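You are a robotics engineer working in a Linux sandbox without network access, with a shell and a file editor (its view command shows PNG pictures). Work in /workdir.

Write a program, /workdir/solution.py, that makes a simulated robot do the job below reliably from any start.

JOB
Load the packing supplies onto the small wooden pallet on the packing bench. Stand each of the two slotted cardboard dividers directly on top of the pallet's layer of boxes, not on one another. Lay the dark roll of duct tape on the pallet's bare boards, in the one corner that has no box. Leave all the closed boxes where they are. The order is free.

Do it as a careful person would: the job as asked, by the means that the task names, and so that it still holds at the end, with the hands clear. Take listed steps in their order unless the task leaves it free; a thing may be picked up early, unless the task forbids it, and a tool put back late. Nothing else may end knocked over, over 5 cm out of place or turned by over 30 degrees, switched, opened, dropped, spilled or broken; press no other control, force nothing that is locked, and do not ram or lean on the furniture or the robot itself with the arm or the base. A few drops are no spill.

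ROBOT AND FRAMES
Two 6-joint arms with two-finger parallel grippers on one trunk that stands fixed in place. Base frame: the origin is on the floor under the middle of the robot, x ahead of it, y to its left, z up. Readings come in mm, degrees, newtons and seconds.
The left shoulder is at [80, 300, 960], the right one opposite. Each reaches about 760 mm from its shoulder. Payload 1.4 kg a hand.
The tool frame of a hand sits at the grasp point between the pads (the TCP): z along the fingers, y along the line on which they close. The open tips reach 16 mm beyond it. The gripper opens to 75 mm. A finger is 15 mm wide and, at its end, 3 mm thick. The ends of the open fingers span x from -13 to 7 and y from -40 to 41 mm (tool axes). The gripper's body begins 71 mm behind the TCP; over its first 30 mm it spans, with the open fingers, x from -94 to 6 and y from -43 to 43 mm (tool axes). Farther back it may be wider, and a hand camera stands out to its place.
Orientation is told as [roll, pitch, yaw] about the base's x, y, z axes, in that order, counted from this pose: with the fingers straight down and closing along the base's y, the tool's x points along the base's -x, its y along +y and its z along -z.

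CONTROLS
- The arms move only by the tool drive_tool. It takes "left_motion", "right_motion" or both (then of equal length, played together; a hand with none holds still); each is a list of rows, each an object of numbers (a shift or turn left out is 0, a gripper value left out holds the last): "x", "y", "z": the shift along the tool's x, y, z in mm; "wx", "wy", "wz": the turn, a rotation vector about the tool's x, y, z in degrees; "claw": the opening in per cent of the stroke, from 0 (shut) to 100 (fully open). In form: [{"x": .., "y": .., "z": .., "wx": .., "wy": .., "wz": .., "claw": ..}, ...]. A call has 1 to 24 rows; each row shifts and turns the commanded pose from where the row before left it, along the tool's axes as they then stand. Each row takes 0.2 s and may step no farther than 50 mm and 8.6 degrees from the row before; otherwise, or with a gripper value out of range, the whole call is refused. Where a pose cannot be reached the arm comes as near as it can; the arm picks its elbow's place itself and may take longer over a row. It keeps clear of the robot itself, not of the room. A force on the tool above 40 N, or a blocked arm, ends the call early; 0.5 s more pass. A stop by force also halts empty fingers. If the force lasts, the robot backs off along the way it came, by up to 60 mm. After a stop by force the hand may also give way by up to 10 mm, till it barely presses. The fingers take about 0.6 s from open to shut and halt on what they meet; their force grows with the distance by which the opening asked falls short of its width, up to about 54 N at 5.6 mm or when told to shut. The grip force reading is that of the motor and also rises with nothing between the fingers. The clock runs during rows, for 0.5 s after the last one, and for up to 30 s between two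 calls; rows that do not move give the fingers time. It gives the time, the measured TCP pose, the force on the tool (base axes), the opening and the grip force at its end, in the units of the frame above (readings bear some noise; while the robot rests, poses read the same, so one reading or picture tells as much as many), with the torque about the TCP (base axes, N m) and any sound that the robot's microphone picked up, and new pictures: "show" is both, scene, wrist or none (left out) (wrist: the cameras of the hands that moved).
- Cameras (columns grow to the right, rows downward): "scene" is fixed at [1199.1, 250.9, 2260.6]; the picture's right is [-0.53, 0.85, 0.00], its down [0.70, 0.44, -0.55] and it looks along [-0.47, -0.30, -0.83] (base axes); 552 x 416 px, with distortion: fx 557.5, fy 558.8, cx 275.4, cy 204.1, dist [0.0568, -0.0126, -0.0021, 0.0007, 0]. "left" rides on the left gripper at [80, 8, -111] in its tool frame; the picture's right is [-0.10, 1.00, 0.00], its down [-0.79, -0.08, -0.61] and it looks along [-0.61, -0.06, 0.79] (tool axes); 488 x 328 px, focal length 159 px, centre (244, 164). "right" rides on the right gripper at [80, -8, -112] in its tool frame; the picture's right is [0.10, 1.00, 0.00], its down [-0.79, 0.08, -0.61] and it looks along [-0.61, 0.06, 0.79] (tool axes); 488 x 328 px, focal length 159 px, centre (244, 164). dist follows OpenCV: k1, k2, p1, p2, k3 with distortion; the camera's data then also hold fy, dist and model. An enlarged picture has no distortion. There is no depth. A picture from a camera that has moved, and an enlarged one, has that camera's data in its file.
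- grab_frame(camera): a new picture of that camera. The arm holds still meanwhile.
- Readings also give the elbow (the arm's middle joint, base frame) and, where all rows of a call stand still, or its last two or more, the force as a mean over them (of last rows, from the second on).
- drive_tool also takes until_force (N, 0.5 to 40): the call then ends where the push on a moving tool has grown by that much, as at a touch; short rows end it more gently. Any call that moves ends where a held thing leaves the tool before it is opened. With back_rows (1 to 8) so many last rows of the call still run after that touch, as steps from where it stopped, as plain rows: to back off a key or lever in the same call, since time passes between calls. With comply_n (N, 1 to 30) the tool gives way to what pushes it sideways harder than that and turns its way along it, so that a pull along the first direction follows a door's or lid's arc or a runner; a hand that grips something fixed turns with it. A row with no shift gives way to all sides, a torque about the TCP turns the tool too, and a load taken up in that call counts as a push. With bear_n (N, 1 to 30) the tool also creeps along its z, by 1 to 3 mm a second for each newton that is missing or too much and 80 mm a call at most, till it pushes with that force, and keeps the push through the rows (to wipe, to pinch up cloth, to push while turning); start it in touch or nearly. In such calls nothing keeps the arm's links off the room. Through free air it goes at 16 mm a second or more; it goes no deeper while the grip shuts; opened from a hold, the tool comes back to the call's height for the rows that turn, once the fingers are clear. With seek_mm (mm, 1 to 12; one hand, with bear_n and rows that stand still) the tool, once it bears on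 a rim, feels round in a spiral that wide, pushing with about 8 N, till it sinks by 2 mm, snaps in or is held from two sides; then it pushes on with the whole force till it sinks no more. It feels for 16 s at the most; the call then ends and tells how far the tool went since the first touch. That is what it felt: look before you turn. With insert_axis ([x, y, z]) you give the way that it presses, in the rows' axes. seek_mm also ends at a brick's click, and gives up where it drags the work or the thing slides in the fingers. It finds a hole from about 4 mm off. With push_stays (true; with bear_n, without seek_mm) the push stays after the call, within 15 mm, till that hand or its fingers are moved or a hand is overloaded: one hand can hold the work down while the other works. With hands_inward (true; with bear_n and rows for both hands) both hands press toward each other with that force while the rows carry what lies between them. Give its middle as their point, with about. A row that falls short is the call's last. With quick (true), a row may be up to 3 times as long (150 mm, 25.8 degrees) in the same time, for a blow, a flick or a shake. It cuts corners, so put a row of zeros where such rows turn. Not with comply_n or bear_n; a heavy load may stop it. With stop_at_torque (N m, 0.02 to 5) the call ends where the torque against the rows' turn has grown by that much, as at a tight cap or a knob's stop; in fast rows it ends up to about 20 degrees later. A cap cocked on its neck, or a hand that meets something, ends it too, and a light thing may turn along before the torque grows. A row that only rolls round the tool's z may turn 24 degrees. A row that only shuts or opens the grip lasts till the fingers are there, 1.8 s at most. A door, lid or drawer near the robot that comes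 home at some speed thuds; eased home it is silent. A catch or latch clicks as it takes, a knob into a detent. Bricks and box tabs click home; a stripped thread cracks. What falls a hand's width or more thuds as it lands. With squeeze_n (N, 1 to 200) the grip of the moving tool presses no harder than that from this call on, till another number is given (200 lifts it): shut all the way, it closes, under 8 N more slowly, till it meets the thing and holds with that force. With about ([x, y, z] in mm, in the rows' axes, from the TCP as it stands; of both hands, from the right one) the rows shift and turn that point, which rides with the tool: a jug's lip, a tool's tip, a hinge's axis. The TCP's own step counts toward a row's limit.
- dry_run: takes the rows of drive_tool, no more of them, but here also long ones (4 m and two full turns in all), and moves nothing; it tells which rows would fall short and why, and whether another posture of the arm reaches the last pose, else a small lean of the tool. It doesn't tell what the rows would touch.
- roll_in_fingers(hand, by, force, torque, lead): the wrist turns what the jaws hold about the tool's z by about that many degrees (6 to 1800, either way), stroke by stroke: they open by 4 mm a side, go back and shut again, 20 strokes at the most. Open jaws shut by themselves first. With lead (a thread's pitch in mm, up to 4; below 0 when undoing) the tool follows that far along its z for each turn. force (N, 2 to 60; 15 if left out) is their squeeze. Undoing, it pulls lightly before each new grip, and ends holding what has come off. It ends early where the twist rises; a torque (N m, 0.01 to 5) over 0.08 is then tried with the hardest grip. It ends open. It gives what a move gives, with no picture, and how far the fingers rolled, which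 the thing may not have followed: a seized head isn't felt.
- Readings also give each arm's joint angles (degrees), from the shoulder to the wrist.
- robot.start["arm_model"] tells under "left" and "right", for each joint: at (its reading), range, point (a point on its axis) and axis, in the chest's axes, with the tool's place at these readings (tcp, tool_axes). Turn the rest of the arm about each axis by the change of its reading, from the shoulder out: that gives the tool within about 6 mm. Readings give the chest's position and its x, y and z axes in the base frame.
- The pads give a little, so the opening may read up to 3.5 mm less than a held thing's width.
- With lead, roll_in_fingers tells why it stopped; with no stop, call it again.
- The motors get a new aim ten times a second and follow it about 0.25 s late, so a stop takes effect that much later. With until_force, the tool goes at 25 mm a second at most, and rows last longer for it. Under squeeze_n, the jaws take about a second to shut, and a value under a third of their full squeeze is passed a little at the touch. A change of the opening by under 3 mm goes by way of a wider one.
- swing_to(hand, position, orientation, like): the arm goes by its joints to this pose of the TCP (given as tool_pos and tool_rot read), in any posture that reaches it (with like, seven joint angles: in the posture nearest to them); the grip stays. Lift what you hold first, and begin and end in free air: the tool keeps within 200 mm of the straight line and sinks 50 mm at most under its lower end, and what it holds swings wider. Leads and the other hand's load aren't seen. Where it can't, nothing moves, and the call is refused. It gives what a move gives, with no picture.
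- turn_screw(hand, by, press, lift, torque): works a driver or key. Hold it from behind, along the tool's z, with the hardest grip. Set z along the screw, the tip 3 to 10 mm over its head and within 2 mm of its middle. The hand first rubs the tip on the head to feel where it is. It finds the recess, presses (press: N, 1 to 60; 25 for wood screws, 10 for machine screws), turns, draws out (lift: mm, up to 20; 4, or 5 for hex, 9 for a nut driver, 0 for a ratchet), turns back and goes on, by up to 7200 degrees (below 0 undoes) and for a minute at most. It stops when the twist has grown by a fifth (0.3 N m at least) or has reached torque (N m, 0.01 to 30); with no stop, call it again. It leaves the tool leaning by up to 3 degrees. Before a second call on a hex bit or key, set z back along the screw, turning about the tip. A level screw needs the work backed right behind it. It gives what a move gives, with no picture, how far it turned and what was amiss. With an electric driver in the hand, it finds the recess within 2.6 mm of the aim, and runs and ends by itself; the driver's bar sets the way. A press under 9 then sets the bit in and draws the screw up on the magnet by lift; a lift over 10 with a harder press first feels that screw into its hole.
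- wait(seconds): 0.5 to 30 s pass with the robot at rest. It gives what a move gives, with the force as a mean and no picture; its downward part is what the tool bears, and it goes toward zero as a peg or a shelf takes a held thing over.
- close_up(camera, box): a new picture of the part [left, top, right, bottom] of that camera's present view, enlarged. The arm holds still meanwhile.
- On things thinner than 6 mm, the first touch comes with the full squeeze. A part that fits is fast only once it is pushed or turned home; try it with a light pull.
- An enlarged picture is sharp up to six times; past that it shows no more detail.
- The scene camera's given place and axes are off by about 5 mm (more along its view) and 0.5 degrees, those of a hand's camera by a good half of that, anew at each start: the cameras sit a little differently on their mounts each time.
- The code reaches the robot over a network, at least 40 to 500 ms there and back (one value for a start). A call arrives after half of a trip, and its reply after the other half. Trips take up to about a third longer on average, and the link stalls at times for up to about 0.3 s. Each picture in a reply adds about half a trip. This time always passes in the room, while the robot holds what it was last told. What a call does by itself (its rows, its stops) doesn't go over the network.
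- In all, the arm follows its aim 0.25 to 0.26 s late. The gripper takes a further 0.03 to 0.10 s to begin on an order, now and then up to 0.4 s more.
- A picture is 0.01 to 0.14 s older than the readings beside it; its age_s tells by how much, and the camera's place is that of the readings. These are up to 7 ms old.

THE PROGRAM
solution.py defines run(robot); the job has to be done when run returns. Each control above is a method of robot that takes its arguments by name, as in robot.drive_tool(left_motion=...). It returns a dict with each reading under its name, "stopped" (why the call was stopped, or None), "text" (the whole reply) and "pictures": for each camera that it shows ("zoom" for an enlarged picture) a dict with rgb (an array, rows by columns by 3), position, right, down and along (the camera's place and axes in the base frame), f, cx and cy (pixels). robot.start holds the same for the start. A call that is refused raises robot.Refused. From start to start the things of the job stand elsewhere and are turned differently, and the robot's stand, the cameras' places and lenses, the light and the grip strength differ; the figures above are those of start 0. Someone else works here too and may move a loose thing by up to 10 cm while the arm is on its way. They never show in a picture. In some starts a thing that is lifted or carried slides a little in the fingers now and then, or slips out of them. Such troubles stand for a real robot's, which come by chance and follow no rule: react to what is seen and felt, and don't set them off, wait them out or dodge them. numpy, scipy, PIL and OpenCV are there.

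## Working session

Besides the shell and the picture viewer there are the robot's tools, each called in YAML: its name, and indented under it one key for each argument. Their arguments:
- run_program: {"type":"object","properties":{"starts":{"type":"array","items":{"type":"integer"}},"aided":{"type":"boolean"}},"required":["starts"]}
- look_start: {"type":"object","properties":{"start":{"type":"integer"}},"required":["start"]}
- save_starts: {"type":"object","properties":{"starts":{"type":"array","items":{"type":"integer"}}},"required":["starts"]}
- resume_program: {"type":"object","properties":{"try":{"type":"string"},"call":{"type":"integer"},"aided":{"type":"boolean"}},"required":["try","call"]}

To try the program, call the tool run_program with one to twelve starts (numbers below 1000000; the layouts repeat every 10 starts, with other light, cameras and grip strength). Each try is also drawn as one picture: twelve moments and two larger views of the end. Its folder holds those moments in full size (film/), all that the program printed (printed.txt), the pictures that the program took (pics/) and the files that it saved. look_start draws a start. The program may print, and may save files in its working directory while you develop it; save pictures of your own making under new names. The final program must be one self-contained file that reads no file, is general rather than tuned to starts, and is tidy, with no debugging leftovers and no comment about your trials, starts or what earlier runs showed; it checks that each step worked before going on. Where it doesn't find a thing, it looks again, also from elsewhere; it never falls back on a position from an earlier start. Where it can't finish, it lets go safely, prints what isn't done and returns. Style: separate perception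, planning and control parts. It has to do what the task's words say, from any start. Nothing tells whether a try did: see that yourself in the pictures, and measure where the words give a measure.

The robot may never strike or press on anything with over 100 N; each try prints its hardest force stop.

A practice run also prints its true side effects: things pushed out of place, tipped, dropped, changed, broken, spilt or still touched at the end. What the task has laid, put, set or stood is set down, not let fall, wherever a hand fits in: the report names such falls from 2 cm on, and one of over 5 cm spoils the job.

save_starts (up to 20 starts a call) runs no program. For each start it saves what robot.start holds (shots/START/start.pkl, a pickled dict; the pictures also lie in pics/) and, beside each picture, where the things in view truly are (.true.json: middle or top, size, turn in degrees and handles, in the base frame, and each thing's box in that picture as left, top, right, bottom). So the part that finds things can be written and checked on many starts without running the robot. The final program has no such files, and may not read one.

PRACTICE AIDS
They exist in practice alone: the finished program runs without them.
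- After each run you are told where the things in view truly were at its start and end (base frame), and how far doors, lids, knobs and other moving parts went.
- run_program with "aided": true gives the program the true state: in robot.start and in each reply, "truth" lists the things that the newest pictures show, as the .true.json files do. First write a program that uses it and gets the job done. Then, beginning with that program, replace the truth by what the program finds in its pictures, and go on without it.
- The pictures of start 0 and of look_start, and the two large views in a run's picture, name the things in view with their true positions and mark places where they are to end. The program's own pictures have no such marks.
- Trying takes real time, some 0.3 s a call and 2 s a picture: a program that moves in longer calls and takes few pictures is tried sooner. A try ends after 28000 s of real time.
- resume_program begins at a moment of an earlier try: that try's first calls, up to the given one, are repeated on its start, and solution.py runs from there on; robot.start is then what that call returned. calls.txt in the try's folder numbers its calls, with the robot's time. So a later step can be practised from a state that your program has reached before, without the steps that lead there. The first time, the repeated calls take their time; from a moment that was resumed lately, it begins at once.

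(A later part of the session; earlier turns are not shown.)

```bash
cd /workdir && cat src/40_arm.py src/50_plan.py
```

```text
# ======================================================================================
# Planning: the arm and its paths
# ======================================================================================

LEAST_BEND = np.radians(10)  # the arm's own control falters with a straighter elbow


def six(joints):
    """The six joints that an arm has, of the seven that readings list."""
    return np.delete(np.array(joints, float), 2, axis=0)


def tool_axes(heading, pitch):
    """Tool axes with the fingers swung `pitch` up from straight down toward `heading`, closing level."""
    return turn(heading * Z) @ turn(-pitch * Y) @ FINGERS_DOWN


class Arm:
    """Closed-form kinematics: a yaw joint, three pitch joints, a sideways joint and a roll joint."""

    def __init__(self, start, side):
        model = start["arm_model"][side]
        points, axes = six(model["point"]) + start["chest position"], six(model["axis"])
        tcp = np.array(model["tcp"]) + start["chest position"]
        tool = Rotation.from_matrix(np.array(model["tool_axes"]).T).as_matrix()
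        wrist = points[4] + axes[4] * ((points[5] - points[4]) @ axes[4])
        self.base = np.array([*points[0, :2], points[1, 2]])
        self.lengths = np.linalg.norm(np.diff([self.base, *points[1:4], wrist], axis=0), axis=1)
        self.offset = (tcp - wrist) @ tool
        self.low, self.high = six(model["range"]).T
        angles = self._angles(tcp, tool)[0]
        left = turn(angles[0] * Z) @ Y
        sideways = np.cross(wrist - points[3], left)
        self.sign = np.sign(np.einsum("jk,jk->j", axes, [Z, left, left, left, sideways, tool[:, 2]]))
        self.zero = six(model["at"]) - self.sign * angles
        self.camera = Pose(tcp, tool).local(start["pictures"][side]["position"])

    def _angles(self, p, R):
        lead, upper, fore, link = self.lengths
        wrist = p - R @ self.offset - self.base
        heading = np.arctan2(wrist[..., 1], wrist[..., 0])
        ahead = np.stack([np.cos(heading), np.sin(heading), 0 * heading], -1)
        z = R[..., 2]
        pitch = np.arctan2((z * ahead).sum(-1), z[..., 2])
        pitch = np.where(pitch < -np.pi / 2, pitch + 2 * np.pi, pitch)
        sideways = np.arcsin(np.clip((z * np.cross(Z, ahead)).sum(-1), -1, 1))
        x = np.cos(pitch)[..., None] * ahead - np.sin(pitch)[..., None] * Z
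        roll = np.arctan2((R[..., 0] * np.cross(z, x)).sum(-1), (R[..., 0] * x).sum(-1))
        out = np.linalg.norm(wrist[..., :2], axis=-1) - lead - link * np.sin(pitch)
        up = wrist[..., 2] - link * np.cos(pitch)
        span = np.hypot(out, up)
        bend = np.arccos(np.clip((span ** 2 - upper ** 2 - fore ** 2) / (2 * upper * fore), -1, np.cos(LEAST_BEND)))
        shoulder = np.arctan2(out, up) - np.arctan2(fore * np.sin(bend), upper + fore * np.cos(bend))
        angles = np.stack([heading, shoulder, bend, pitch - shoulder - bend, sideways, roll], -1)
        return np.degrees(angles), (upper + fore) * np.cos(LEAST_BEND / 2) - span

    def solve(self, p, R):
        """Joint angles for poses, or for the nearest in reach, and the slack left of reach (mm) and range (degrees)."""
        angles, spare = self._angles(p, R)
        joints = self.zero + self.sign * angles
        return joints, np.minimum(spare, np.minimum(joints - self.low, self.high - joints).min(-1))

    def joints(self, pose):
        return self.solve(pose.p, pose.R)[0]

    def slack(self, pose):
        return float(self.solve(pose.p, pose.R)[1])

    def chain(self, joints):
        """Shoulder, elbow, wrist pitch joint and wrist, the tool's place and its axes."""
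        angles = np.radians((joints - self.zero) * self.sign)[..., None]
        heading, sideways, roll = angles[..., 0, :], angles[..., 4, :], angles[..., 5, :]
        ahead = np.cos(heading) * X + np.sin(heading) * Y
        pitches = np.cumsum(angles[..., 1:4, :], axis=-2)
        ways = np.sin(pitches) * ahead[..., None, :] + np.cos(pitches) * Z
        links = np.concatenate([ahead[..., None, :], ways], -2) * self.lengths[:, None]
        points = self.base + np.cumsum(links, axis=-2)
        z = np.cos(sideways) * ways[..., 2, :] + np.sin(sideways) * np.cross(Z, ahead)
        x = np.cos(pitches[..., 2, :]) * ahead - np.sin(pitches[..., 2, :]) * Z
        x = np.cos(roll) * x + np.sin(roll) * np.cross(z, x)
        R = np.stack([x, np.cross(z, x), z], -1)
        return points, points[..., 3, :] + R @ self.offset, R

    def pose(self, joints):
        return Pose(*self.chain(joints)[1:])

    def twists(self, joints):
        """For each joint, the twist about the tool's place that one degree of it makes."""
        pose = self.pose(joints)
        return np.array([10 * pose.twist_to(self.pose(joints + nudge), pose.p) for nudge in np.eye(6) / 10])

    def hand_balls(self, opening):
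        """Fingers, gripper body, wrist and camera as rows of place in the tool frame and radius."""
        finger = [[-3, 2, 10, 6], [-4, 4, -4, 9], [-8, 6, -20, 12], [-13, 8, -38, 16], [-18, 10, -58, 20]]
        balls = [[x, side * (opening / 2 + y), z, r] for x, y, z, r in finger for side in (-1, 1)]
        balls += [[x, y, -84, 20] for x in (-12, -45, -78) for y in (-32, 0, 32)]
        balls += [[-44, 0, -125, 34], [-44, 0, -166, 38], [-100, 0, -166, 38], [*self.camera, 16], [40, 0, -125, 12]]
        return np.array(balls, float)

    def body(self, joints, opening):
        """The arm with its hand as spheres, for one posture or for each of many."""
        points, p, R = self.chain(joints)
        shares = np.linspace(0, 1, 6)[1:, None]
        links = [points[..., k:k + 1, :] * (1 - shares) + points[..., k + 1:k + 2, :] * shares for k in (0, 1)]
        hand = self.hand_balls(opening)
        centres = np.concatenate([*links, p[..., None, :] + hand[:, :3] @ np.swapaxes(R, -1, -2)], -2)
        return Balls(centres, np.concatenate([np.full(10, 42.0), hand[:, 3]]))


def straight(start, end, step=15.0, turn_step=4.0):
    """Places and axes along the straight way between two poses, both ends included."""
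    spin = turn_vector(end.R @ start.R.T)
    count = int(max(np.linalg.norm(end.p - start.p) / step, np.linalg.norm(spin) / turn_step)) + 1
    shares = np.linspace(0, 1, count + 1)[:, None]
    return start.p + shares * (end.p - start.p), turn(shares * spin) @ start.R


def separation(a, b):
    return np.linalg.norm(a.p - b.p) + 2.5 * a.angle_to(b)


class Space:
    """Where one arm may move: among these solids, with this opening and perhaps a load (points in the tool frame).

    `hazard` tells for places of the load how bad it would be to lose it there.
    """

    def __init__(self, arm, solids, opening, load=None, hazard=None):
        self.arm, self.solids, self.opening, self.hazard = arm, solids, opening, hazard
        self.load = np.zeros((0, 3)) if load is None else load
        self.rng = np.random.default_rng(0)

    def _gaps(self, joints, p, R):
        """For each pose, how far each part of the arm and the load is from the nearest solid."""
        body = self.arm.body(joints, self.opening)
        points = np.concatenate([body.centres, p[..., None, :] + self.load @ np.swapaxes(R, -1, -2)], -2)
        radii = np.concatenate([body.radii, np.zeros(len(self.load))])
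        return np.min([solid.distance(points) for solid in self.solids], 0) - radii

    def gaps(self, pose):
        return self._gaps(self.arm.joints(pose), pose.p, pose.R)

    def route(self, start, goal):
        """The poses to pass on a clear way to the goal, itself included, or None."""
        for margin in (35.0, 20.0, 10.0):
            clear = self._test(start, goal, margin)
            way = self._connect(start, goal, clear)
            if way:
                return self._improve(way, clear)[1:]
        return None

    def _test(self, start, goal, margin):
        """A test for straight legs: in reach, and `margin` off all solids, or toward the ends as far as these are."""
        ends = [(pose, self.gaps(pose), self.arm.slack(pose)) for pose in (start, goal)]

        def clear(a, b):
            p, R = straight(a, b)
            joints, slack = self.arm.solve(p, R)
            least_gap, least_slack = margin, 4.0
            for pose, gaps, spare in ends:
                away = np.linalg.norm(p - pose.p, axis=1)
                least_gap = np.minimum(least_gap, gaps - 2 + 0.12 * np.maximum(away - 25, 0)[:, None])
                least_slack = np.minimum(least_slack, spare - 0.5 + 0.02 * away)
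            if (slack < least_slack).any() or np.abs(np.diff(joints, axis=0)).max() > 14:
                return False
            return bool((self._gaps(joints, p, R) >= least_gap).all())
        return clear

    def _cost(self, way):
        total = 0.0
        for a, b in zip(way, way[1:]):
            hazard = self.hazard(np.linspace(a(self.load.mean(0)), b(self.load.mean(0)), 8)).mean() if self.hazard else 0
            total += separation(a, b) * (1 + hazard)
        return total

    def _connect(self, start, goal, clear):
        """A way of up to three clear legs, or None."""
        if clear(start, goal):
            return [start, goal]
        spin = turn_vector(goal.R @ start.R.T)
        stops = [self._near(Pose(start.p + share * (goal.p - start.p) + [-40, 0, 40], turn(share * spin) @ start.R), 1.0)
                 for share in self.rng.uniform(0, 1, 600)]
        stops = sorted((stop for stop in stops if self.arm.slack(stop) > 4), key=lambda s: self._cost([start, s, goal]))
        firsts, lasts = [], []
        for stop in stops:
            from_start, to_goal = clear(start, stop), clear(stop, goal)
            if from_start and to_goal:
                return [start, stop, goal]
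            firsts += [stop] * from_start
            lasts += [stop] * to_goal
        ways = sorted(([start, a, b, goal] for a in firsts[:20] for b in lasts[:20]), key=self._cost)
        return next((way for way in ways[:200] if clear(way[1], way[2])), None)

    def _improve(self, way, clear):
        """Shifts the stops of a way at random, and keeps each shift that makes it better."""
        for k in list(range(1, len(way) - 1)) * 120:
            legs = [way[k - 1], self._near(way[k], 0.25), way[k + 1]]
            if self._cost(legs) < self._cost(way[k - 1:k + 2]) and clear(*legs[:2]) and clear(*legs[1:]):
                way[k] = legs[1]
        return way

    def _near(self, pose, scale):
        """A random pose near this one; a load stays as level as it is."""
        swing, lean = self.rng.normal(0, 12 * scale, 2)
        axes = turn(swing * Z) @ pose.R @ turn(lean * Y * (len(self.load) == 0))
        return Pose(pose.p + scale * self.rng.normal(0, [90, 70, 60]), axes)


# ======================================================================================
# Planning: grips and places
# ======================================================================================

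HOVER = {"divider": 32.0, "tape": 65.0}     # how high over its place a carried thing arrives
FINGER_CORNER = np.array([7.0, 0.0, 16.0])  # the corner of a fingertip that is lowest when the tool leans forward


@dataclass
class Stage:
    """A pose of the tool in a thing's frame, how near the hand has to come to it, and in what strides."""
    pose: Pose
    within: float
    stride: float


@dataclass
class Grip:
    """A way to hold a thing; the poses are the tool's, in the thing's frame."""
    stages: list    # the hand looks from each, and shuts at the last
    lifted: Pose    # where it goes then
    opening: float  # while it approaches
    widths: tuple   # least and greatest opening while it holds
    cost: float

    @property
    def pose(self):
        return self.stages[-1].pose


def divider_grips():
    """Pinches of a panel's free end, near its top, from the side."""
    ends = [(np.array([side * DIVIDER[0] / 2, cross]), 90 + 90 * side, 0.0)
            for side in (-1, 1) for cross in (-CROSS_PANEL_Y, CROSS_PANEL_Y)]
    ends += [(np.array([0, side * DIVIDER[1] / 2]), -90 * side, 8.0) for side in (-1, 1)]
    for end, heading, cost in ends:
        ahead = turn(heading * Z) @ X
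        for depth, height, extra in ((42, 118, 0), (30, 118, 2), (30, 108, 4)):
            for pitch in range(50, 96, 5):
                pose = Pose(np.array([*end, height]) + depth * ahead, tool_axes(heading, pitch))
                stages = [Stage(pose.shifted(-(depth + 85) * ahead + 30 * Z), 25, 30),
                          Stage(pose.shifted(-(depth + 32) * ahead), 6, 30), Stage(pose, 2.5, 25)]
                yield Grip(stages, pose.shifted(28 * Z), 60.0, (0.2, 5.0), cost + extra + 0.1 * abs(pitch - 75))


def tape_grips(heading, deepest=18.0, chord=42.0):
    """Pinches of the roll's wall at its left or right, as steep as reach allows.

    One finger dips into the hole, as deep as lets it take up only `chord` of the hole's width.
    """
    for pitch in range(30, 84, 2):
        slope = np.radians(pitch)
        dip = min(deepest, chord * np.sin(slope) * np.cos(slope))
        behind, before = dip * np.tan(slope), min(dip / np.tan(slope), 15 * np.cos(slope))
        inner = np.sqrt(HOLE_RADIUS ** 2 - ((behind + before) / 2) ** 2)
        for side in (-1, 1):
            for swing in (0, -8, 8):
                frame = Pose.upright([0, 0, 0], heading + swing)
                lowest = [(behind - before) / 2, side * (inner + TAPE_RADIUS) / 2, TAPE_HEIGHT - dip]
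                pose = frame @ Pose(np.array(lowest), tool_axes(0, pitch)) @ Pose(-FINGER_CORNER, np.eye(3))
                ahead = frame.R[:, 0]
                stages = [Stage(pose.shifted(-75 * ahead + 95 * Z), 25, 30),
                          Stage(pose.shifted(-20 * ahead + (dip + 22) * Z), 6, 30),
                          Stage(pose.shifted((dip + 7) * Z), 3, 15), Stage(pose, 2.2, 9)]
                lifted = pose.shifted(-8 * ahead + 28 * Z)
                yield Grip(stages, lifted, 58.0, (12.0, 36.0), 0.5 * pitch + 0.05 * abs(swing) + 0.5 * side)


@dataclass
class Move:
    hand: object
    grip: Grip
    place: Pose


class Planner:
    """Chooses the hand, the grip and the place for a thing."""

    def __init__(self, hands, pallet, things):
        self.hands, self.pallet, self.things = hands, pallet, things
        self.stands = []   # what the tape was found lying on
        self.side = 1.0    # the end of the pallet at which the supplies wait

    def note_supplies(self):
        """Notes on which side the supplies wait, and the box that the tape lies on."""
        waiting = [thing for thing in self.things if thing.seen and not self.pallet.holds(thing)]
        if waiting:
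            self.side = np.sign(sum(self.pallet.pose.local(thing.pose.p)[1] for thing in waiting))
        for thing in waiting:
            raised = thing.pose.p[2] - self.pallet.bench
            if thing.shape is TAPE_SHAPE and abs(raised - BOX[2]) < 25:
                x, y, _ = BOX / 2 + [15, 50, 0]
                self.stands = [block(Pose(thing.pose.p, self.pallet.pose.R), [-x, -y, -raised], [x, y, 0])]

    def solids(self, hand, without=None):
        """All that a hand has to keep clear of."""
        plate, mast = block(ORIGIN, [-120, -450, 800], [130, 450, 890]), block(ORIGIN, [-50, -30, 800], [10, 30, 2000])
        surveyed = 800 if all(thing.pose for thing in self.things) else 320
        unsurveyed = block(self.pallet.pose, [-230, self.side * surveyed, -210], [1200, self.side * 1500, 130])
        return [plate, mast, unsurveyed, *self.pallet.solids(), *self.stands, *solids_of(self.things, without),
                *(other.body() for other in self.hands if other is not hand)]

    def hazard(self, points):
        """How bad it would be to lose a thing at these points: the worse the higher, and the nearer the bench's edge."""
        inside = self.pallet.pose.local(points)[:, 0] + PALLET[0] / 2
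        return (points[:, 2] - self.pallet.bench) / 100 + np.maximum(90 - inside, 0) / 15

    def _grips(self, hand, thing, pose):
        """The grips that a hand can make on a thing in this pose, each with its cost, best first."""
        if thing.shape is TAPE_SHAPE:
            grips = tape_grips(bearing(pose.p - hand.arm.base) - pose.yaw)
        else:
            grips = divider_grips()
        space, usable = Space(hand.arm, self.solids(hand, thing), 60.0), []
        for grip in grips:
            poses = [pose @ grip.lifted, *(pose @ stage.pose for stage in grip.stages)]
            slack = min(hand.arm.slack(each) for each in poses)
            if slack > 2:
                gap = min(space.gaps(each).min() for each in poses)
                if gap > 3:
                    usable.append((grip.cost - min(slack, 9) - 0.15 * min(slack, 25) - 0.3 * min(gap, 20), grip))
        return [grip for _, grip in sorted(usable, key=lambda pair: pair[0])]

    def _layer_places(self, thing):
        """Places for a divider on the boxes, best first; the first divider goes to the far end."""
        placed = [other for other in self.things
                  if other is not thing and other.shape is DIVIDER_SHAPE and self.pallet.holds(other)]
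        places = []
        for yaw in (0, 90, -15, 15, -30, 30, -45, 45):
            for x in range(-100, 101, 20):
                for y in range(-200, 201, 10):
                    pose = self.pallet.pose @ Pose.upright([x, y, 0], yaw)
                    margin = self.pallet.margin_on_layer(pose)
                    points = pose(middles(DIVIDER_SHAPE.top) - 20 * Z)
                    gap = min((solid.distance(points).min() for other in placed for solid in other.solids()), default=99)
                    if margin > 8 and gap > 25:
                        room = 0.0 if placed else -0.15 * self.side * y
                        places.append((min(margin, 26) + 0.4 * min(gap, 70) + room - 0.2 * abs(yaw) - 0.03 * abs(x), pose))
        return [pose for _, pose in sorted(places, key=lambda pair: -pair[0])]

    def _bench_places(self, thing, giver):
        """Places on the bench, beside the pallet, from which the other hand can take a thing on."""
        taker = next(hand for hand in self.hands if hand is not giver)
        solids, places = self.solids(taker, thing), []
        near = 105 if thing.shape is DIVIDER_SHAPE else 130
        for y in range(390, 640, 30):
            for x in range(-near, 1, 30):
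                pose = self.pallet.pose @ Pose.upright([x, self.side * y, self.pallet.bench - self.pallet.top])
                points = pose(thing.shape.points * [1, 1, 0.5] + 40 * Z)
                if min(solid.distance(points).min() for solid in solids) > 25 and self._grips(taker, thing, pose):
                    places.append(pose)
            if len(places) > 5:
                break
        return places

    def goals(self, thing):
        if thing.shape is DIVIDER_SHAPE:
            return self._layer_places(thing)
        return [Pose(self.pallet.corner, self.pallet.pose.R)]

    def place_for(self, hand, thing, held, places):
        """The first of these places, turned as suits the hand, at which it can set down what it holds so."""
        space = Space(hand.arm, self.solids(hand, thing), 50.0)
        period = thing.shape.symmetry
        for place in places:
            options = []
            for yaw in np.arange(0, 360, period or 5):
                pose = place @ Pose.upright([0, 0, 0], yaw)
                tool = pose @ held.inverse()
                poses = [tool, tool.shifted(HOVER[thing.name] * Z)]
                slack = min(hand.arm.slack(each) for each in poses)
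                if slack > 6:
                    gap = min(space.gaps(each).min() for each in poses)
                    if gap > 3:
                        askew = abs(wrap(bearing(tool.R[:, 2]) - bearing(tool.p - hand.arm.base)))
                        options.append((min(slack, 20) + min(gap, 25) - 0.2 * askew, pose))
            if options:
                return max(options, key=lambda pair: pair[0])[1]
        return None

    def plan(self, thing, hands):
        """A move of one of these hands that brings a thing to its goal, else toward the other hand, else None."""
        grips = [(hand, self._grips(hand, thing, thing.pose)) for hand in hands]
        goals = self.goals(thing)
        for wanted in (goals[:8], goals[8:400:3], None):
            for hand, usable in grips:
                places = self._bench_places(thing, hand) if wanted is None and usable else wanted
                for grip in usable[:30:3]:
                    place = self.place_for(hand, thing, grip.pose.inverse(), places)
                    if place is not None:
                        return Move(hand, grip, place)
        return None
```

```bash
cd /workdir && cat src/60_control.py src/85_debug.py src/90_run.py
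```

```text
# ======================================================================================
# Control
# ======================================================================================

STROKE = 75.0
JOINT_DOUBT = np.array([1.2, 1.0, 1.2, 3.0, 2.2, 2.5])  # how far the joints may truly be from their readings
FRICTION = np.array([0.2, 0.7, 0.4, 0.45, 0.2, 0.25])   # how far a joint trails its command while it moves
MOST_SAG = np.array([1.5, 3.0, 2.5, 5.5, 3.0, 3.0])     # how far weight may hold a joint off its command
FINE_JOINTS = [0, 3, 4, 5]                              # shoulder and elbow stick and jump; these don't


def miss(tool, aim):
    """How far a tool is off its aim. Along and between the fingers it counts half, and a few degrees don't."""
    return np.linalg.norm(aim.local(tool.p) * [1, 0.5, 0.5]) + 2 * max(tool.angle_to(aim) - 3, 0)


class Setback(Exception):
    """A step didn't work as meant; the job looks again and goes on from what it sees."""


class Link:
    """Calls the robot's controls and keeps the newest readings."""

    def __init__(self, robot):
        self.robot, self.readings = robot, dict(robot.start)

    def call(self, control, **arguments):
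        try:
            reply = getattr(self.robot, control)(**arguments)
        except self.robot.Refused as refusal:
            raise Setback(f"{control} was refused: {refusal}") from None
        self.readings.update(reply)
        return reply


class Hand:
    """One arm with its gripper. Poses given to it and told by it are true ones, as far as the cameras have shown."""

    def __init__(self, link, side):
        self.link, self.side = link, side
        self.nominal = Arm(link.robot.start, side)  # the arm as the readings tell it
        self.arm = Arm(link.robot.start, side)      # the arm with its joints' offsets
        self.command = self.joints                  # the soft joints trail this
        self.sag = np.zeros(6)                      # by this much apart from friction

    def _reading(self, name):
        return self.link.readings[f"{self.side}_{name}"]

    @property
    def read(self):
        spin = Rotation.from_euler("xyz", self._reading("tool_rot"), degrees=True).as_matrix()
        return Pose(np.array(self._reading("tool_pos"), float), spin @ FINGERS_DOWN)

    @property
    def joints(self):
        return self.nominal.joints(self.read)

    @property
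    def pose(self):
        return self.arm.pose(self.joints)

    @property
    def opening(self):
        return self._reading("opening")

    def holds(self, widths):
        return widths[0] < self.opening < widths[1] and self._reading("finger_force") > 15

    def body(self):
        return self.arm.body(self.joints, self.opening)

    def fingers(self):
        """The parts of the hand that its own camera has in view."""
        balls = self.arm.hand_balls(self.opening)[:-2]
        return Balls(self.pose(balls[:, :3]), balls[:, 3])

    def doubt(self):
        """Twists about the tool's place that the joints' doubt amounts to."""
        return self.arm.twists(self.joints) * JOINT_DOUBT[:, None]

    def learn(self, twist, other_doubt):
        """Takes the joints' share of a seen error into their offsets. False if it is too large to be theirs."""
        shares = np.linalg.lstsq(np.vstack([self.doubt(), other_doubt]).T, twist, rcond=None)[0]
        debug("learn", self.side, twist, np.linalg.norm(shares), (self.nominal.zero - self.arm.zero + JOINT_DOUBT * shares[:6]) * self.arm.sign)
        if np.linalg.norm(shares) > 4.5:
            return False
        self.arm.zero = self.arm.zero - JOINT_DOUBT * shares[:6]
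        return True

    def _drive(self, rows):
        stopped = self.link.call("drive_tool", **{f"{self.side}_motion": rows})["stopped"]
        if stopped:
            self.command = self.joints
            raise Setback(f"the {self.side} hand was stopped: {stopped}")

    def _steer(self, command, step):
        """Takes the commanded pose along a straight line to that of these joint angles."""
        ends = (self.nominal.pose(joints) for joints in (self.command, command))
        poses = [Pose(p, R) for p, R in zip(*straight(*ends, step, turn_step=max(step / 4, 2.0)))]
        rows = [dict(zip(("x", "y", "z", "wx", "wy", "wz"), map(float, (*a.local(b.p), *turn_vector(a.R.T @ b.R)))))
                for a, b in zip(poses, poses[1:])]
        self.command = command
        for first in range(0, len(rows), 24):
            self._drive(rows[first:first + 24])

    def _move_joints(self, wanted, step):
        """One move toward joint angles, with the command as far beyond them as the joints will trail."""
        before = self.joints
        self.sag = np.clip(self.sag, self.command - before - FRICTION, self.command - before + FRICTION)
        self.sag = np.clip(self.sag, -MOST_SAG, MOST_SAG)
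        lead = self.sag + np.clip(2 * (wanted - before), -FRICTION, FRICTION)
        self._steer(np.clip(wanted + lead, self.arm.low + 1, self.arm.high - 1), step)
        moved = self.joints - before
        felt = self.command - self.joints - FRICTION * np.sign(moved)
        self.sag = np.where(np.abs(moved) > 1.0, (self.sag + felt) / 2, self.sag)

    def _nudge(self, pose, step, within):
        """One move toward a pose; the fine joints alone make it if they can come near enough."""
        trimmed, weight = self.joints, np.array([0.7, 0.7, 0.7, 1, 1, 1])
        error = self.pose.twist_to(pose, self.pose.p) * weight
        trimmed[FINE_JOINTS] += np.linalg.lstsq((self.arm.twists(trimmed)[FINE_JOINTS] * weight).T, error, rcond=None)[0]
        self._move_joints(trimmed if miss(self.arm.pose(trimmed), pose) < within else self.arm.joints(pose), step)

    def travel(self, route, step):
        """Passes through poses without fine correction."""
        for pose in route:
            self._move_joints(self.arm.joints(pose), step)
            if np.linalg.norm(self.pose.p - pose.p) > 35:
                raise Setback(f"the {self.side} hand fell short of its way")

    def reach(self, pose, within, stride=25.0):
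        """Goes straight to a pose in strides, correcting after each, and as near as it can."""
        for p, R in list(zip(*straight(self.pose, pose, stride, turn_step=stride / 3)))[1:-1]:
            self._nudge(Pose(p, R), stride / 2.5, 2.0)
        for _ in range(6):
            if miss(self.pose, pose) < within:
                return
            self._nudge(pose, stride / 2.5, min(0.8 * within, 3.0))

    def press_down(self, depth, step=3.0):
        """Lowers the tool by up to `depth`, till it no longer follows the command. True if it was held up."""
        start, lead, heights = self.pose, self.command - self.joints, [self.pose.p[2]]
        for drop in np.arange(step, depth + step, step):
            self._steer(self.arm.joints(start.shifted(-drop * Z)) + lead, step)
            heights.append(self.pose.p[2])
            if len(heights) > 4 and heights[-5] - heights[-1] < step:
                return True
        return False

    def set_opening(self, opening):
        self._drive([{"claw": float(np.clip(100 * opening / STROKE, 0, 100))}])


import pickle
np.set_printoptions(precision=1, suppress=True)
LOG = []
CLOCK = {}
def fmt(a):
    if isinstance(a, Fit): return f"<{a.pose.p} yaw {a.pose.yaw:.1f} tilt {a.pose.tilt:.1f} s {a.support:.2f} n {a.extent:.0f}>"
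    if isinstance(a, (float, np.floating)): return f"{a:.2f}"
    if isinstance(a, list): return " ".join(fmt(x) for x in a)
    return str(a)
def debug(*a):
    with open("debug.txt", "a") as f: f.write(f"{CLOCK.get('t', 0):.0f} " + " ".join(fmt(x) for x in a) + "\n")
_print = print
def print(*a): _print(*a); debug("PRINT", *a)
def overlay(view, items):
    im = view.rgb[:, :, ::-1].copy()
    for shape, pose, col in items:
        e = shape.seen_from(pose.local(view.pose.p)); e = e[view.depth(pose(middles(e))) > 15]
        for p, q in zip(view.project(pose(e[:, :3])), view.project(pose(e[:, 3:6]))):
            p, q = p + (q - p) * .25, p + (q - p) * .75
            if np.abs([p, q]).max() < 5000: cv2.line(im, tuple((p * 16).astype(int)), tuple((q * 16).astype(int)), col, 1, cv2.LINE_AA, 4)
    return im
def debug_fit(what, shape, guess, fit, view, hand=None):
    k = len(LOG); LOG.append(0)
    debug(what, k, getattr(shape, "name", "layer"), fit, "moved", fit.pose.p - guess.p, *(["tcp in thing", fit.pose.local(hand.pose.p)] if hand else []))
    cv2.imwrite(f"fit{k:03d}.jpg", overlay(view, [(shape, guess, (0, 0, 255)), (shape, fit.pose, (0, 255, 0))]))
def debug_truth(job, thing, hand):
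    if not job.eyes.scene.link.robot.start.get("truth"): return
    r = job.eyes.scene.link.robot.close_up(camera="scene", box=job.eyes.scene.whole.window(hand.pose.p[None], 60))
    if r.get("truth"): debug("TRUE", [(o["centre"], o["yaw"], o["tilt"]) for o in r["truth"] if thing.name in o["name"]])
def debug_grip(job, hand, thing, grip):
    debug("grip miss", thing.pose.local(hand.pose.p) - grip.pose.p, turn_vector(hand.pose.R @ (thing.pose @ grip.pose).R.T), "thing", thing.pose.p)
    debug_truth(job, thing, hand)


_drive0 = Hand._drive
def _drive1(self, rows):
    try: _drive0(self, rows)
    finally:
        r = self.link.readings
        CLOCK['t'] = r['time_s']
        with open("moves.txt", "a") as f: f.write(f"{r['time_s']} {self.side} n{len(rows)} true {self.pose.p} aim {self.arm.pose(self.command).p} op {self.opening} F {self._reading('contact_force')} q {self.joints.round(2).tolist()} lead {(self.command - self.joints).round(2).tolist()} {r['stopped'] or ''} {[k for k in r['text'].split(chr(10)) if ':' not in k or 'sound' in k or 'hear' in k]}\n")
Hand._drive = _drive1


def run(robot):
    Job(robot).work()
```

```bash
cd /workdir && cat src/70_job.py
```

```text
# ======================================================================================
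# The job
# ======================================================================================

UNKNOWN_BENCH = block(ORIGIN, [340, -1500, 0], [1500, 1500, 1190])  # kept clear of until the pallet is found


@dataclass
class Hold:
    """A thing in a hand."""
    hand: Hand
    thing: Thing
    grip: Grip
    held: Pose  # the thing's pose in the tool frame

    @property
    def firm(self):
        return self.hand.holds(self.grip.widths)

    @property
    def pose(self):
        return self.hand.pose @ self.held

    def tool_for(self, pose):
        return pose @ self.held.inverse()


class Job:
    def __init__(self, robot):
        link = Link(robot)
        self.hands = [Hand(link, side) for side in ("right", "left")]
        self.eyes = Eyes(link, self.hands)
        self.things = [Thing(DIVIDER_SHAPE), Thing(DIVIDER_SHAPE), Thing(TAPE_SHAPE)]
        self.pallet = self.planner = None

    def go(self, hand, goal, hold=None):
        """Takes a hand, perhaps with a thing in it, along a clear way to a pose."""
        solids = self.planner.solids(hand, hold and hold.thing) if self.planner else [UNKNOWN_BENCH]
        load = (hold.held(hold.thing.shape.points), self.planner.hazard) if hold else ()
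        route = Space(hand.arm, solids, hand.opening, *load).route(hand.pose, goal)
        if route is None:
            raise Setback(f"no clear way for the {hand.side} hand")
        debug("route", hand.side, [r.p.round() for r in route])
        hand.travel(route, 18.0 if hold else 28.0)

    def park(self, hand, swing=50.0):
        """Takes an empty hand up and aside, out of the scene camera's way."""
        heading = swing * np.sign(hand.arm.base[1])
        goal = Pose(hand.arm.base + turn(heading * Z) @ [310, 0, 280], tool_axes(heading, 72))
        if separation(hand.pose, goal) > 50:
            self.go(hand, goal)

    def look_from(self, hand, target, reach=290, pitch=60):
        heading = bearing(target - hand.arm.base)
        self.go(hand, Pose(hand.arm.base + turn(heading * Z) @ [reach, 0, 320], tool_axes(heading, pitch)))

    def find_pallet(self):
        for swing in (50.0, 75.0, 25.0):
            for hand in self.hands:
                self.park(hand, swing)
            self.pallet = self.eyes.find_pallet()
            if self.pallet:
                break
        else:
            raise Setback("the pallet is not to be seen")
        self.planner = Planner(self.hands, self.pallet, self.things)
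        debug("pallet", self.pallet.pose.p, self.pallet.pose.yaw, self.pallet.shape.free)
        for hand, doubt in zip(self.hands, (10.0, 4.0)):
            for reach in (290, 260):
                self.look_from(hand, self.pallet.pose.p, reach)
                if self.eyes.tie(hand, self.pallet, doubt):
                    break
            self.park(hand)
            debug("pallet", self.pallet.pose.p, self.pallet.pose.yaw, self.pallet.shape.free)

    def survey(self):
        """Finds all things anew; for one that doesn't show, it moves the arms and then looks from the hands."""
        for thing in self.things:
            thing.seen = False
        for swing in (50.0, 75.0):
            for hand in self.hands:
                self.park(hand, swing)
            self.eyes.survey(self.pallet, self.things)
            if all(thing.seen for thing in self.things):
                break
        for hand in self.hands:
            for missing in (thing for thing in self.things if not thing.seen):
                self.look_from(hand, missing.pose.p if missing.pose else hand.arm.base + X)
                self.eyes.survey(self.pallet, self.things, hand)
            self.park(hand)
        self.planner.note_supplies()
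        debug("survey", [f"{t.name} {t.seen} {t.pose.p if t.pose else None} {t.pose.yaw if t.pose else 0:.0f};" for t in self.things])

    def close_in(self, thing, hand, stage):
        """Brings a hand to a stage of a grip, and has its camera confirm that it is there."""
        for _ in range(3):
            hand.reach(thing.pose @ stage.pose, stage.within, stage.stride)
            if not self.eyes.follow(hand, thing, self.pallet.boxes()):
                raise Setback(f"the {thing.name} is not where it was")
            if miss(hand.pose, thing.pose @ stage.pose) < 1.3 * stage.within:
                return
        if miss(hand.pose, thing.pose @ stage.pose) > 2.5 * stage.within:
            raise Setback(f"the {hand.side} hand doesn't get to the {thing.name}")

    def approach(self, thing):
        """Plans a move and looks at the thing from the hand that is to make it; then plans by that nearer view."""
        hands = self.hands
        for _ in range(2):
            move = self.planner.plan(thing, hands)
            if move is None:
                raise Setback(f"no hand can take the {thing.name} to its place")
            debug("plan", thing.name, thing.pose.p, move.hand.side, move.grip.pose.p, "pitch", 180 - move.grip.pose.tilt, "slack", move.hand.arm.slack(thing.pose @ move.grip.pose), move.place.p, move.place.yaw)
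            hands = [move.hand]
            move.hand.set_opening(move.grip.opening)
            self.go(move.hand, thing.pose @ move.grip.stages[0].pose)
            self.close_in(thing, move.hand, move.grip.stages[0])
        return move

    def pick(self, thing, hand, grip):
        """Closes in on a thing stage by stage and grips it; backs out again if that fails."""
        passed = [hand.pose]
        try:
            for stage in grip.stages[1:]:
                self.close_in(thing, hand, stage)
                passed.append(hand.pose)
            debug_grip(self, hand, thing, grip)
            hold = Hold(hand, thing, grip, hand.pose.inverse() @ thing.pose)
            hand.set_opening(0)
            debug("grip", hand.opening, hand._reading("finger_force"))
            if not hold.firm:
                raise Setback(f"the fingers missed the {thing.name}")
            return hold
        except Setback:
            hand.set_opening(grip.opening)
            for pose in reversed(passed):
                hand.reach(pose, 10.0)
            raise

    def check(self, hold):
        """Makes sure that a thing is still held, and notes how it lies in the fingers now."""
        if not hold.firm:
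            raise Setback(f"the {hold.thing.name} slipped out")
        hold.held = self.eyes.in_fingers(hold.hand, hold.thing.shape, hold.held) or hold.held
        debug("held", hold.hand.opening, hold.pose.tilt, hold.held.inverse().p)

    def set_down(self, hold, place):
        """Carries a held thing over its place and lowers it under the cameras' eyes."""
        hand, thing = hold.hand, hold.thing
        self.go(hand, hold.tool_for(place).shifted(HOVER[thing.name] * Z), hold)
        cover = self.pallet.boxes() + solids_of(self.things, thing)
        sightings = 0
        for height in (HOVER[thing.name], HOVER[thing.name] / 2 + 4, 8.0):
            self.check(hold)
            sightings += self.eyes.locate_load(hand, thing.shape, hold.held, cover, 1 / (sightings + 1))
            debug("hover", hold.pose.p - place.p, hold.pose.tilt)
            hand.reach(hold.tool_for(place).shifted(height * Z), 2.5, 15.0)
        touched = hand.press_down(24.0)
        debug("down", touched, hold.pose.p - place.p)
        debug_truth(self, thing, hand)

    def let_go(self, hold):
        """Opens the fingers and draws them out the way that they came in."""
        hand, grip = hold.hand, hold.grip
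        frame = hand.pose @ grip.pose.inverse()
        hold.thing.pose = Pose.upright(hold.pose.p, hold.pose.yaw)
        hand.set_opening(50.0)
        for stage in grip.stages[-2:0:-1]:
            hand.reach(frame @ stage.pose, 8.0, 30.0)

    def deliver(self, hold, place):
        """Sets a gripped thing down: at its place, else at another one that serves, else where it came from."""
        hand, thing = hold.hand, hold.thing
        choices = [[place], [place], self.planner.goals(thing)[:200:3], [thing.pose]]
        for attempt, places in enumerate(choices):
            try:
                if attempt == 0:
                    hand.reach(thing.pose @ hold.grip.lifted, 8.0, 15.0)
                self.check(hold)
                place = self.planner.place_for(hand, thing, hold.held, places)
                if place:
                    return self.set_down(hold, place)
            except Setback as setback:
                print(setback)
                debug_truth(self, thing, hand)
                if not hold.firm:
                    return
        hand.press_down(350.0, 8.0)

    def next_thing(self):
        waiting = [thing for thing in self.things if thing.seen and not self.pallet.holds(thing)]
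        return max(waiting, key=lambda thing: (thing.shape is DIVIDER_SHAPE, thing.pose.p[2]), default=None)

    def work(self):
        self.find_pallet()
        for _ in range(9):
            try:
                self.survey()
                thing = self.next_thing()
                if thing is None or not all(thing.seen for thing in self.things):
                    return
                move = self.approach(thing)
                hold = self.pick(thing, move.hand, move.grip)
                self.deliver(hold, move.place)
                self.let_go(hold)
            except Setback as setback:
                print(setback)
```

```bash
cd /workdir && cat dev/t5.py dev/devlib.py dev/build.sh dev/mont.py; ls runs; ls runs/011* | head -50; nproc
```

```text
exec(open('/workdir/dev/devlib.py').read())
debug=lambda *a:None
class FR:
    def __init__(s,i): s.start=start(i)
def setpose(h,P):
    h.link.readings[h.side+'_tool_pos']=P.p; h.link.readings[h.side+'_tool_rot']=Rotation.from_matrix(P.R@FINGERS_DOWN).as_euler('xyz',degrees=True)
def setup(i):
    T=truth(i); job=Job(FR(i))
    for h in job.hands: h.travel=lambda route,step,h=h: setpose(h,route[-1])
    for h in job.hands: job.park(h)
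    pal=np.array([o for o in T if o['name']=='pallet stack'][0]['top'])
    job.pallet=Pallet(LayerShape((-1,1)),Pose.upright(pal)); job.planner=Planner(job.hands,job.pallet,job.things)
    d=pal+[-90,480,-60]; tp=np.array([o for o in T if 'tape' in o['name']][0]['centre'])-[0,0,24]
    for t,p in zip(job.things,(d,d-[0,0,150],tp)): t.pose,t.seen=Pose.upright(p),True
    job.planner.note_supplies()
    return job
def trial(job,t,tag):
    t0=time.time(); m=job.planner.plan(t,job.hands)
    if m is None: print(tag,t.name,'NONE',t.pose.p); return None
    h=m.hand; tool=t.pose@m.grip.pose; pl=m.place@m.grip.pose
    r1=Space(h.arm,job.planner.solids(h),60).route(h.pose,t.pose@m.grip.stages[0].pose)
    r2=Space(h.arm,job.planner.solids(h,t),2,m.grip.pose.inverse()(t.shape.points),job.planner.hazard).route(t.pose@m.grip.lifted,pl.shifted(HOVER[t.name]*Z))
    print(tag,t.name,t.pose.p,h.side,m.grip.pose.p,'pitch',round(180-tool.tilt),'slack',round(h.arm.slack(tool)),round(h.arm.slack(pl)),'->',job.pallet.pose.local(m.place.p),round(bearing(pl.R[:,2])),r1 and len(r1),r2 and [(r@m.grip.pose.inverse()).p.round().tolist() for r in r2[:-1]],round(time.time()-t0,1))
    t.pose=m.place
    return m
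if __name__=='__main__':
  for i in map(int,sys.argv[1:]):
    job=setup(i)
    for t in job.things: trial(job,t,i)
import sys,pickle,json,time,glob,os; sys.path.insert(0,'/workdir/dev')
from mont import mont
for f in sorted(glob.glob('/workdir/src/[0-8]*.py')): exec(compile(open(f).read(),f,'exec'))
np.set_printoptions(precision=1,suppress=True)
def start(i): return pickle.load(open(f'/workdir/shots/{i}/start.pkl','rb'))
def truth(i): return json.load(open(f'/workdir/shots/{i}/pics/000_scene.true.json'))['things']
def loadpic(f):
    p=json.load(open(f[:-4]+'.json')); p['rgb']=cv2.imread(f)[:,:,::-1].copy(); return p
def draw(view,items,k=1):
    im=cv2.resize(view.rgb[:,:,::-1],None,fx=k,fy=k,interpolation=cv2.INTER_CUBIC).copy()
    for shape,pose,col in items:
        e=shape.seen_from(pose.local(view.pose.p))
        e=e[view.depth(pose(middles(e)))>15]
        a=(view.project(pose(e[:,:3]))+.5)*k-.5; b=(view.project(pose(e[:,3:6]))+.5)*k-.5
        for p,q in zip(a,b):
            p,q=p+(q-p)*.25,p+(q-p)*.75
            if np.abs([p,q]).max()<5000: cv2.line(im,tuple((p*16).astype(int)),tuple((q*16).astype(int)),col,1,cv2.LINE_AA,4)
    return im
def draw_support(view,shape,pose,solids,k=2):
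    im=cv2.resize(view.rgb[:,:,::-1],None,fx=k,fy=k,interpolation=cv2.INTER_CUBIC).copy()
    o=Outline(shape,pose,view,solids)
    if len(o.points):
        st,off=o.crossings(); b=(st*np.exp(-0.5*(off/1.3)**2)).max(1)
        for p,q,v in zip((o.start+.5)*k-.5,(o.end+.5)*k-.5,b):
            p,q=p+(q-p)*.3,p+(q-p)*.7
            cv2.line(im,tuple((p*16).astype(int)),tuple((q*16).astype(int)),(0,int(255*v),int(255*(1-v))),1,cv2.LINE_AA,4)
    return im
JD=np.array([1.2,1.0,1.2,3.0,2.2,2.5])
def mount(s,side):
    arm=Arm(s,side)
    read=Pose(np.array(s[side+'_tool_pos'],float),Rotation.from_euler('xyz',s[side+'_tool_rot'],degrees=True).as_matrix()@FINGERS_DOWN)
    return arm, read.inverse()@View(s['pictures'][side]).pose
def doubt(arm,tool):
    q=arm.solve(tool.p,tool.R)[0]; p0=arm.pose(q)
    return np.array([p0.twist_to(arm.pose(q+0.1*d),p0.p)*10 for d in np.diag(JD)])
cd /workdir; cat src/[0-9]*.py > solution.py; python3 -m py_compile solution.py
import cv2,sys,numpy as np,os
def mont(ims,out,cols=3,scale=1.0,names=None):
    H=max(i.shape[0] for i in ims);W=max(i.shape[1] for i in ims)
    rows=-(-len(ims)//cols); M=np.zeros((rows*H,cols*W,3),np.uint8)
    for k,i in enumerate(ims):
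        y,x=k//cols*H,k%cols*W; M[y:y+i.shape[0],x:x+i.shape[1]]=i
        if names: cv2.putText(M,names[k],(x+4,y+16),0,.5,(0,255,255),1)
    if scale!=1: M=cv2.resize(M,None,fx=scale,fy=scale,interpolation=cv2.INTER_AREA if scale<1 else cv2.INTER_CUBIC)
    cv2.imwrite(out,M)
if __name__=='__main__':
    fs=sys.argv[3:]
    mont([cv2.imread(f) for f in fs],'/workdir/dev/v.png',int(sys.argv[1]),float(sys.argv[2]),[f.split('/')[-3][-12:]+' '+os.path.basename(f)[:-4] for f in fs])
002_start0
003_start0
004_start0
005_start0
006_start1
006_start13
006_start2
006_start4
006_start5
007_start1
007_start13
007_start4
007_start5
008_start1
009_start1
010_start1
010_start11
011_start1
011_start13
011_start20
011_start21
011_start22
011_start23
011_start24
011_start25
011_start26
011_start27
011_start28
011_start29
runs/011_start1:
calls.txt
debug.txt
film
film.png
fit000.jpg
fit001.jpg
fit002.jpg
fit003.jpg
fit004.jpg
fit005.jpg
fit006.jpg
fit007.jpg
fit008.jpg
fit009.jpg
fit010.jpg
fit011.jpg
fit012.jpg
fit013.jpg
fit014.jpg
fit015.jpg
fit016.jpg
fit017.jpg
fit018.jpg
fit019.jpg
fit020.jpg
fit021.jpg
fit022.jpg
fit023.jpg
fit024.jpg
fit025.jpg
fit026.jpg
fit027.jpg
fit028.jpg
fit029.jpg
fit030.jpg
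fit031.jpg
fit032.jpg
fit033.jpg
fit034.jpg
fit035.jpg
fit036.jpg
fit037.jpg
fit038.jpg
fit039.jpg
fit040.jpg
fit041.jpg
fit042.jpg
fit043.jpg
fit044.jpg
2
```

```bash
cd /workdir && python3 dev/t5.py 0 1 4 5 2>&1 | cut -c1-260; grep -h "plan tape" runs/011*/debug.txt | cut -c1-200
```

```text
0 divider [ 520.  180. 1010.] right [-40. -41. 118.] pitch 85 slack 29 61 -> [   0. -140.    0.] 0 1 [[496.0, 31.0, 1131.0]] 4.5
0 divider [520. 180. 860.] right [-40. -41. 118.] pitch 80 slack 30 57 -> [ 60. 140.   0.] 0 1 [[504.0, 80.0, 1103.0]] 12.8
0 tape [730. 151. 970.] left [-12.4 -43.   46.6] pitch 70 slack 25 78 -> [-134.  198. -110.] -51 1 [[459.0, 66.0, 1053.0]] 2.5
1 divider [ 520.  230. 1010.] right [-40. -41. 118.] pitch 95 slack 22 66 -> [   0. -140.    0.] 0 2 [[496.0, 81.0, 1131.0]] 4.4
1 divider [520. 230. 860.] right [-40. -41. 118.] pitch 80 slack 28 46 -> [ 60. 140.   0.] 0 1 [[502.0, 131.0, 1092.0]] 11.7
1 tape [729. 265. 970.] left [ -5.5 -44.4  45.9] pitch 68 slack 34 71 -> [-134.  198. -110.] -46 1 [[460.0, 103.0, 1026.0]] 3.5
4 divider [ 470.  180. 1010.] right [-40. -41. 118.] pitch 80 slack 26 58 -> [   0. -140.    0.] 0 2 [[446.0, 31.0, 1131.0]] 5.1
4 divider [470. 180. 860.] right [-40. -41. 118.] pitch 70 slack 32 50 -> [ 60. 140.   0.] 0 1 [[480.0, 69.0, 1082.0]] 15.6
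4 tape [684. 214. 970.] left [-11.8 -43.8  44.4] pitch 58 slack 35 78 -> [-134.  198. -110.] -51 2 [[408.0, 63.0, 1024.0]] 3.6
5 divider [ 570.  180. 1010.] right [-40. -41. 118.] pitch 95 slack 33 63 -> [   0. -140.    0.] 0 1 [[546.0, 31.0, 1131.0]] 4.2
5 divider [570. 180. 860.] right [-52. -41. 118.] pitch 80 slack 34 30 -> [ 60. 140.   0.] 0 1 [[550.0, 96.0, 1099.0]] 9.7
5 tape [776. 200. 970.] left [ -7.3 -44.3  50.5] pitch 80 slack 18 63 -> [-134.  198. -110.] -46 1 [[508.0, 66.0, 1056.0]] 3.0
185 plan tape [720.1 265.8 969.1] left [ -6.6 -44.5  44.3] pitch 62.00 slack 24.00 [468.3 -49.6 960.2] -35.06
224 plan tape [730.6 261.4 969.8] left [ -5.8 -44.5  44.8] pitch 64.00 slack 21.23 [468.3 -49.6 960.2] -35.06
276 plan tape [428.8 179.2 859.4] right [-42.1  20.2  46.9] pitch 38.00 slack 24.18 [468.3 -49.6 960.2] -25.06
194 plan tape [732.6 254.4 960.8] left [ -6.9 -44.4  44.8] pitch 64.00 slack 22.17 [472.8 -50.9 953. ] -35.29
202 plan tape [722.7 157.1 966.1] left [-12.9 -42.9  45.3] pitch 66.00 slack 23.24 [470.4 -95.9 956.3] -29.88
271 plan tape [723.1 157.  966.3] left [-12.3 -43.1  45.3] pitch 66.00 slack 23.07 [470.4 -95.9 956.3] -29.88
175 plan tape [722.  269.1 964.1] left [ -6.4 -44.5  44.3] pitch 62.00 slack 23.87 [469.  -48.3 957.4] -34.67
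224 plan tape [736.7 237.5 967.6] left [ -7.6 -44.2  45.3] pitch 66.00 slack 21.49 [468.9 -44.1 957.7] -30.23
189 plan tape [731.6 255.1 962.5] left [ -6.9 -44.4  44.8] pitch 64.00 slack 23.04 [474.6 -50.3 954. ] -35.38
179 plan tape [678.2 214.4 964.4] left [-13.9 -43.8  45.4] pitch 52.00 slack 23.27 [ 419.1 -100.1  954.5] -35.21
192 plan tape [779.3 207.2 966.7] left [ -7.  -44.3  49.6] pitch 78.00 slack 14.66 [530.7 -97.2 956.4] -29.45
189 plan tape [718.2 280.2 966.4] left [ -6.2 -44.7  44.1] pitch 60.00 slack 20.21 [475.7 -49.  956.4] -34.55
250 plan tape [729.7 278.2 966.2] left [ -4.5 -44.7  44.8] pitch 64.00 slack 23.70 [475.7 -49.  956.4] -34.55
180 plan tape [714.7 188.7 965.4] left [-11.7 -43.4  44.3] pitch 62.00 slack 22.26 [474.9 -44.8 955.8] -25.00
199 plan tape [682.9 203.4 963.5] left [-14.1 -43.6  45.1] pitch 54.00 slack 26.06 [424.5 -99.2 953.7] -35.12
169 plan tape [715.8 206.3 966.9] left [-10.6 -43.7  44.3] pitch 62.00 slack 23.74 [466.2 -51.1 957.6] -29.95
```

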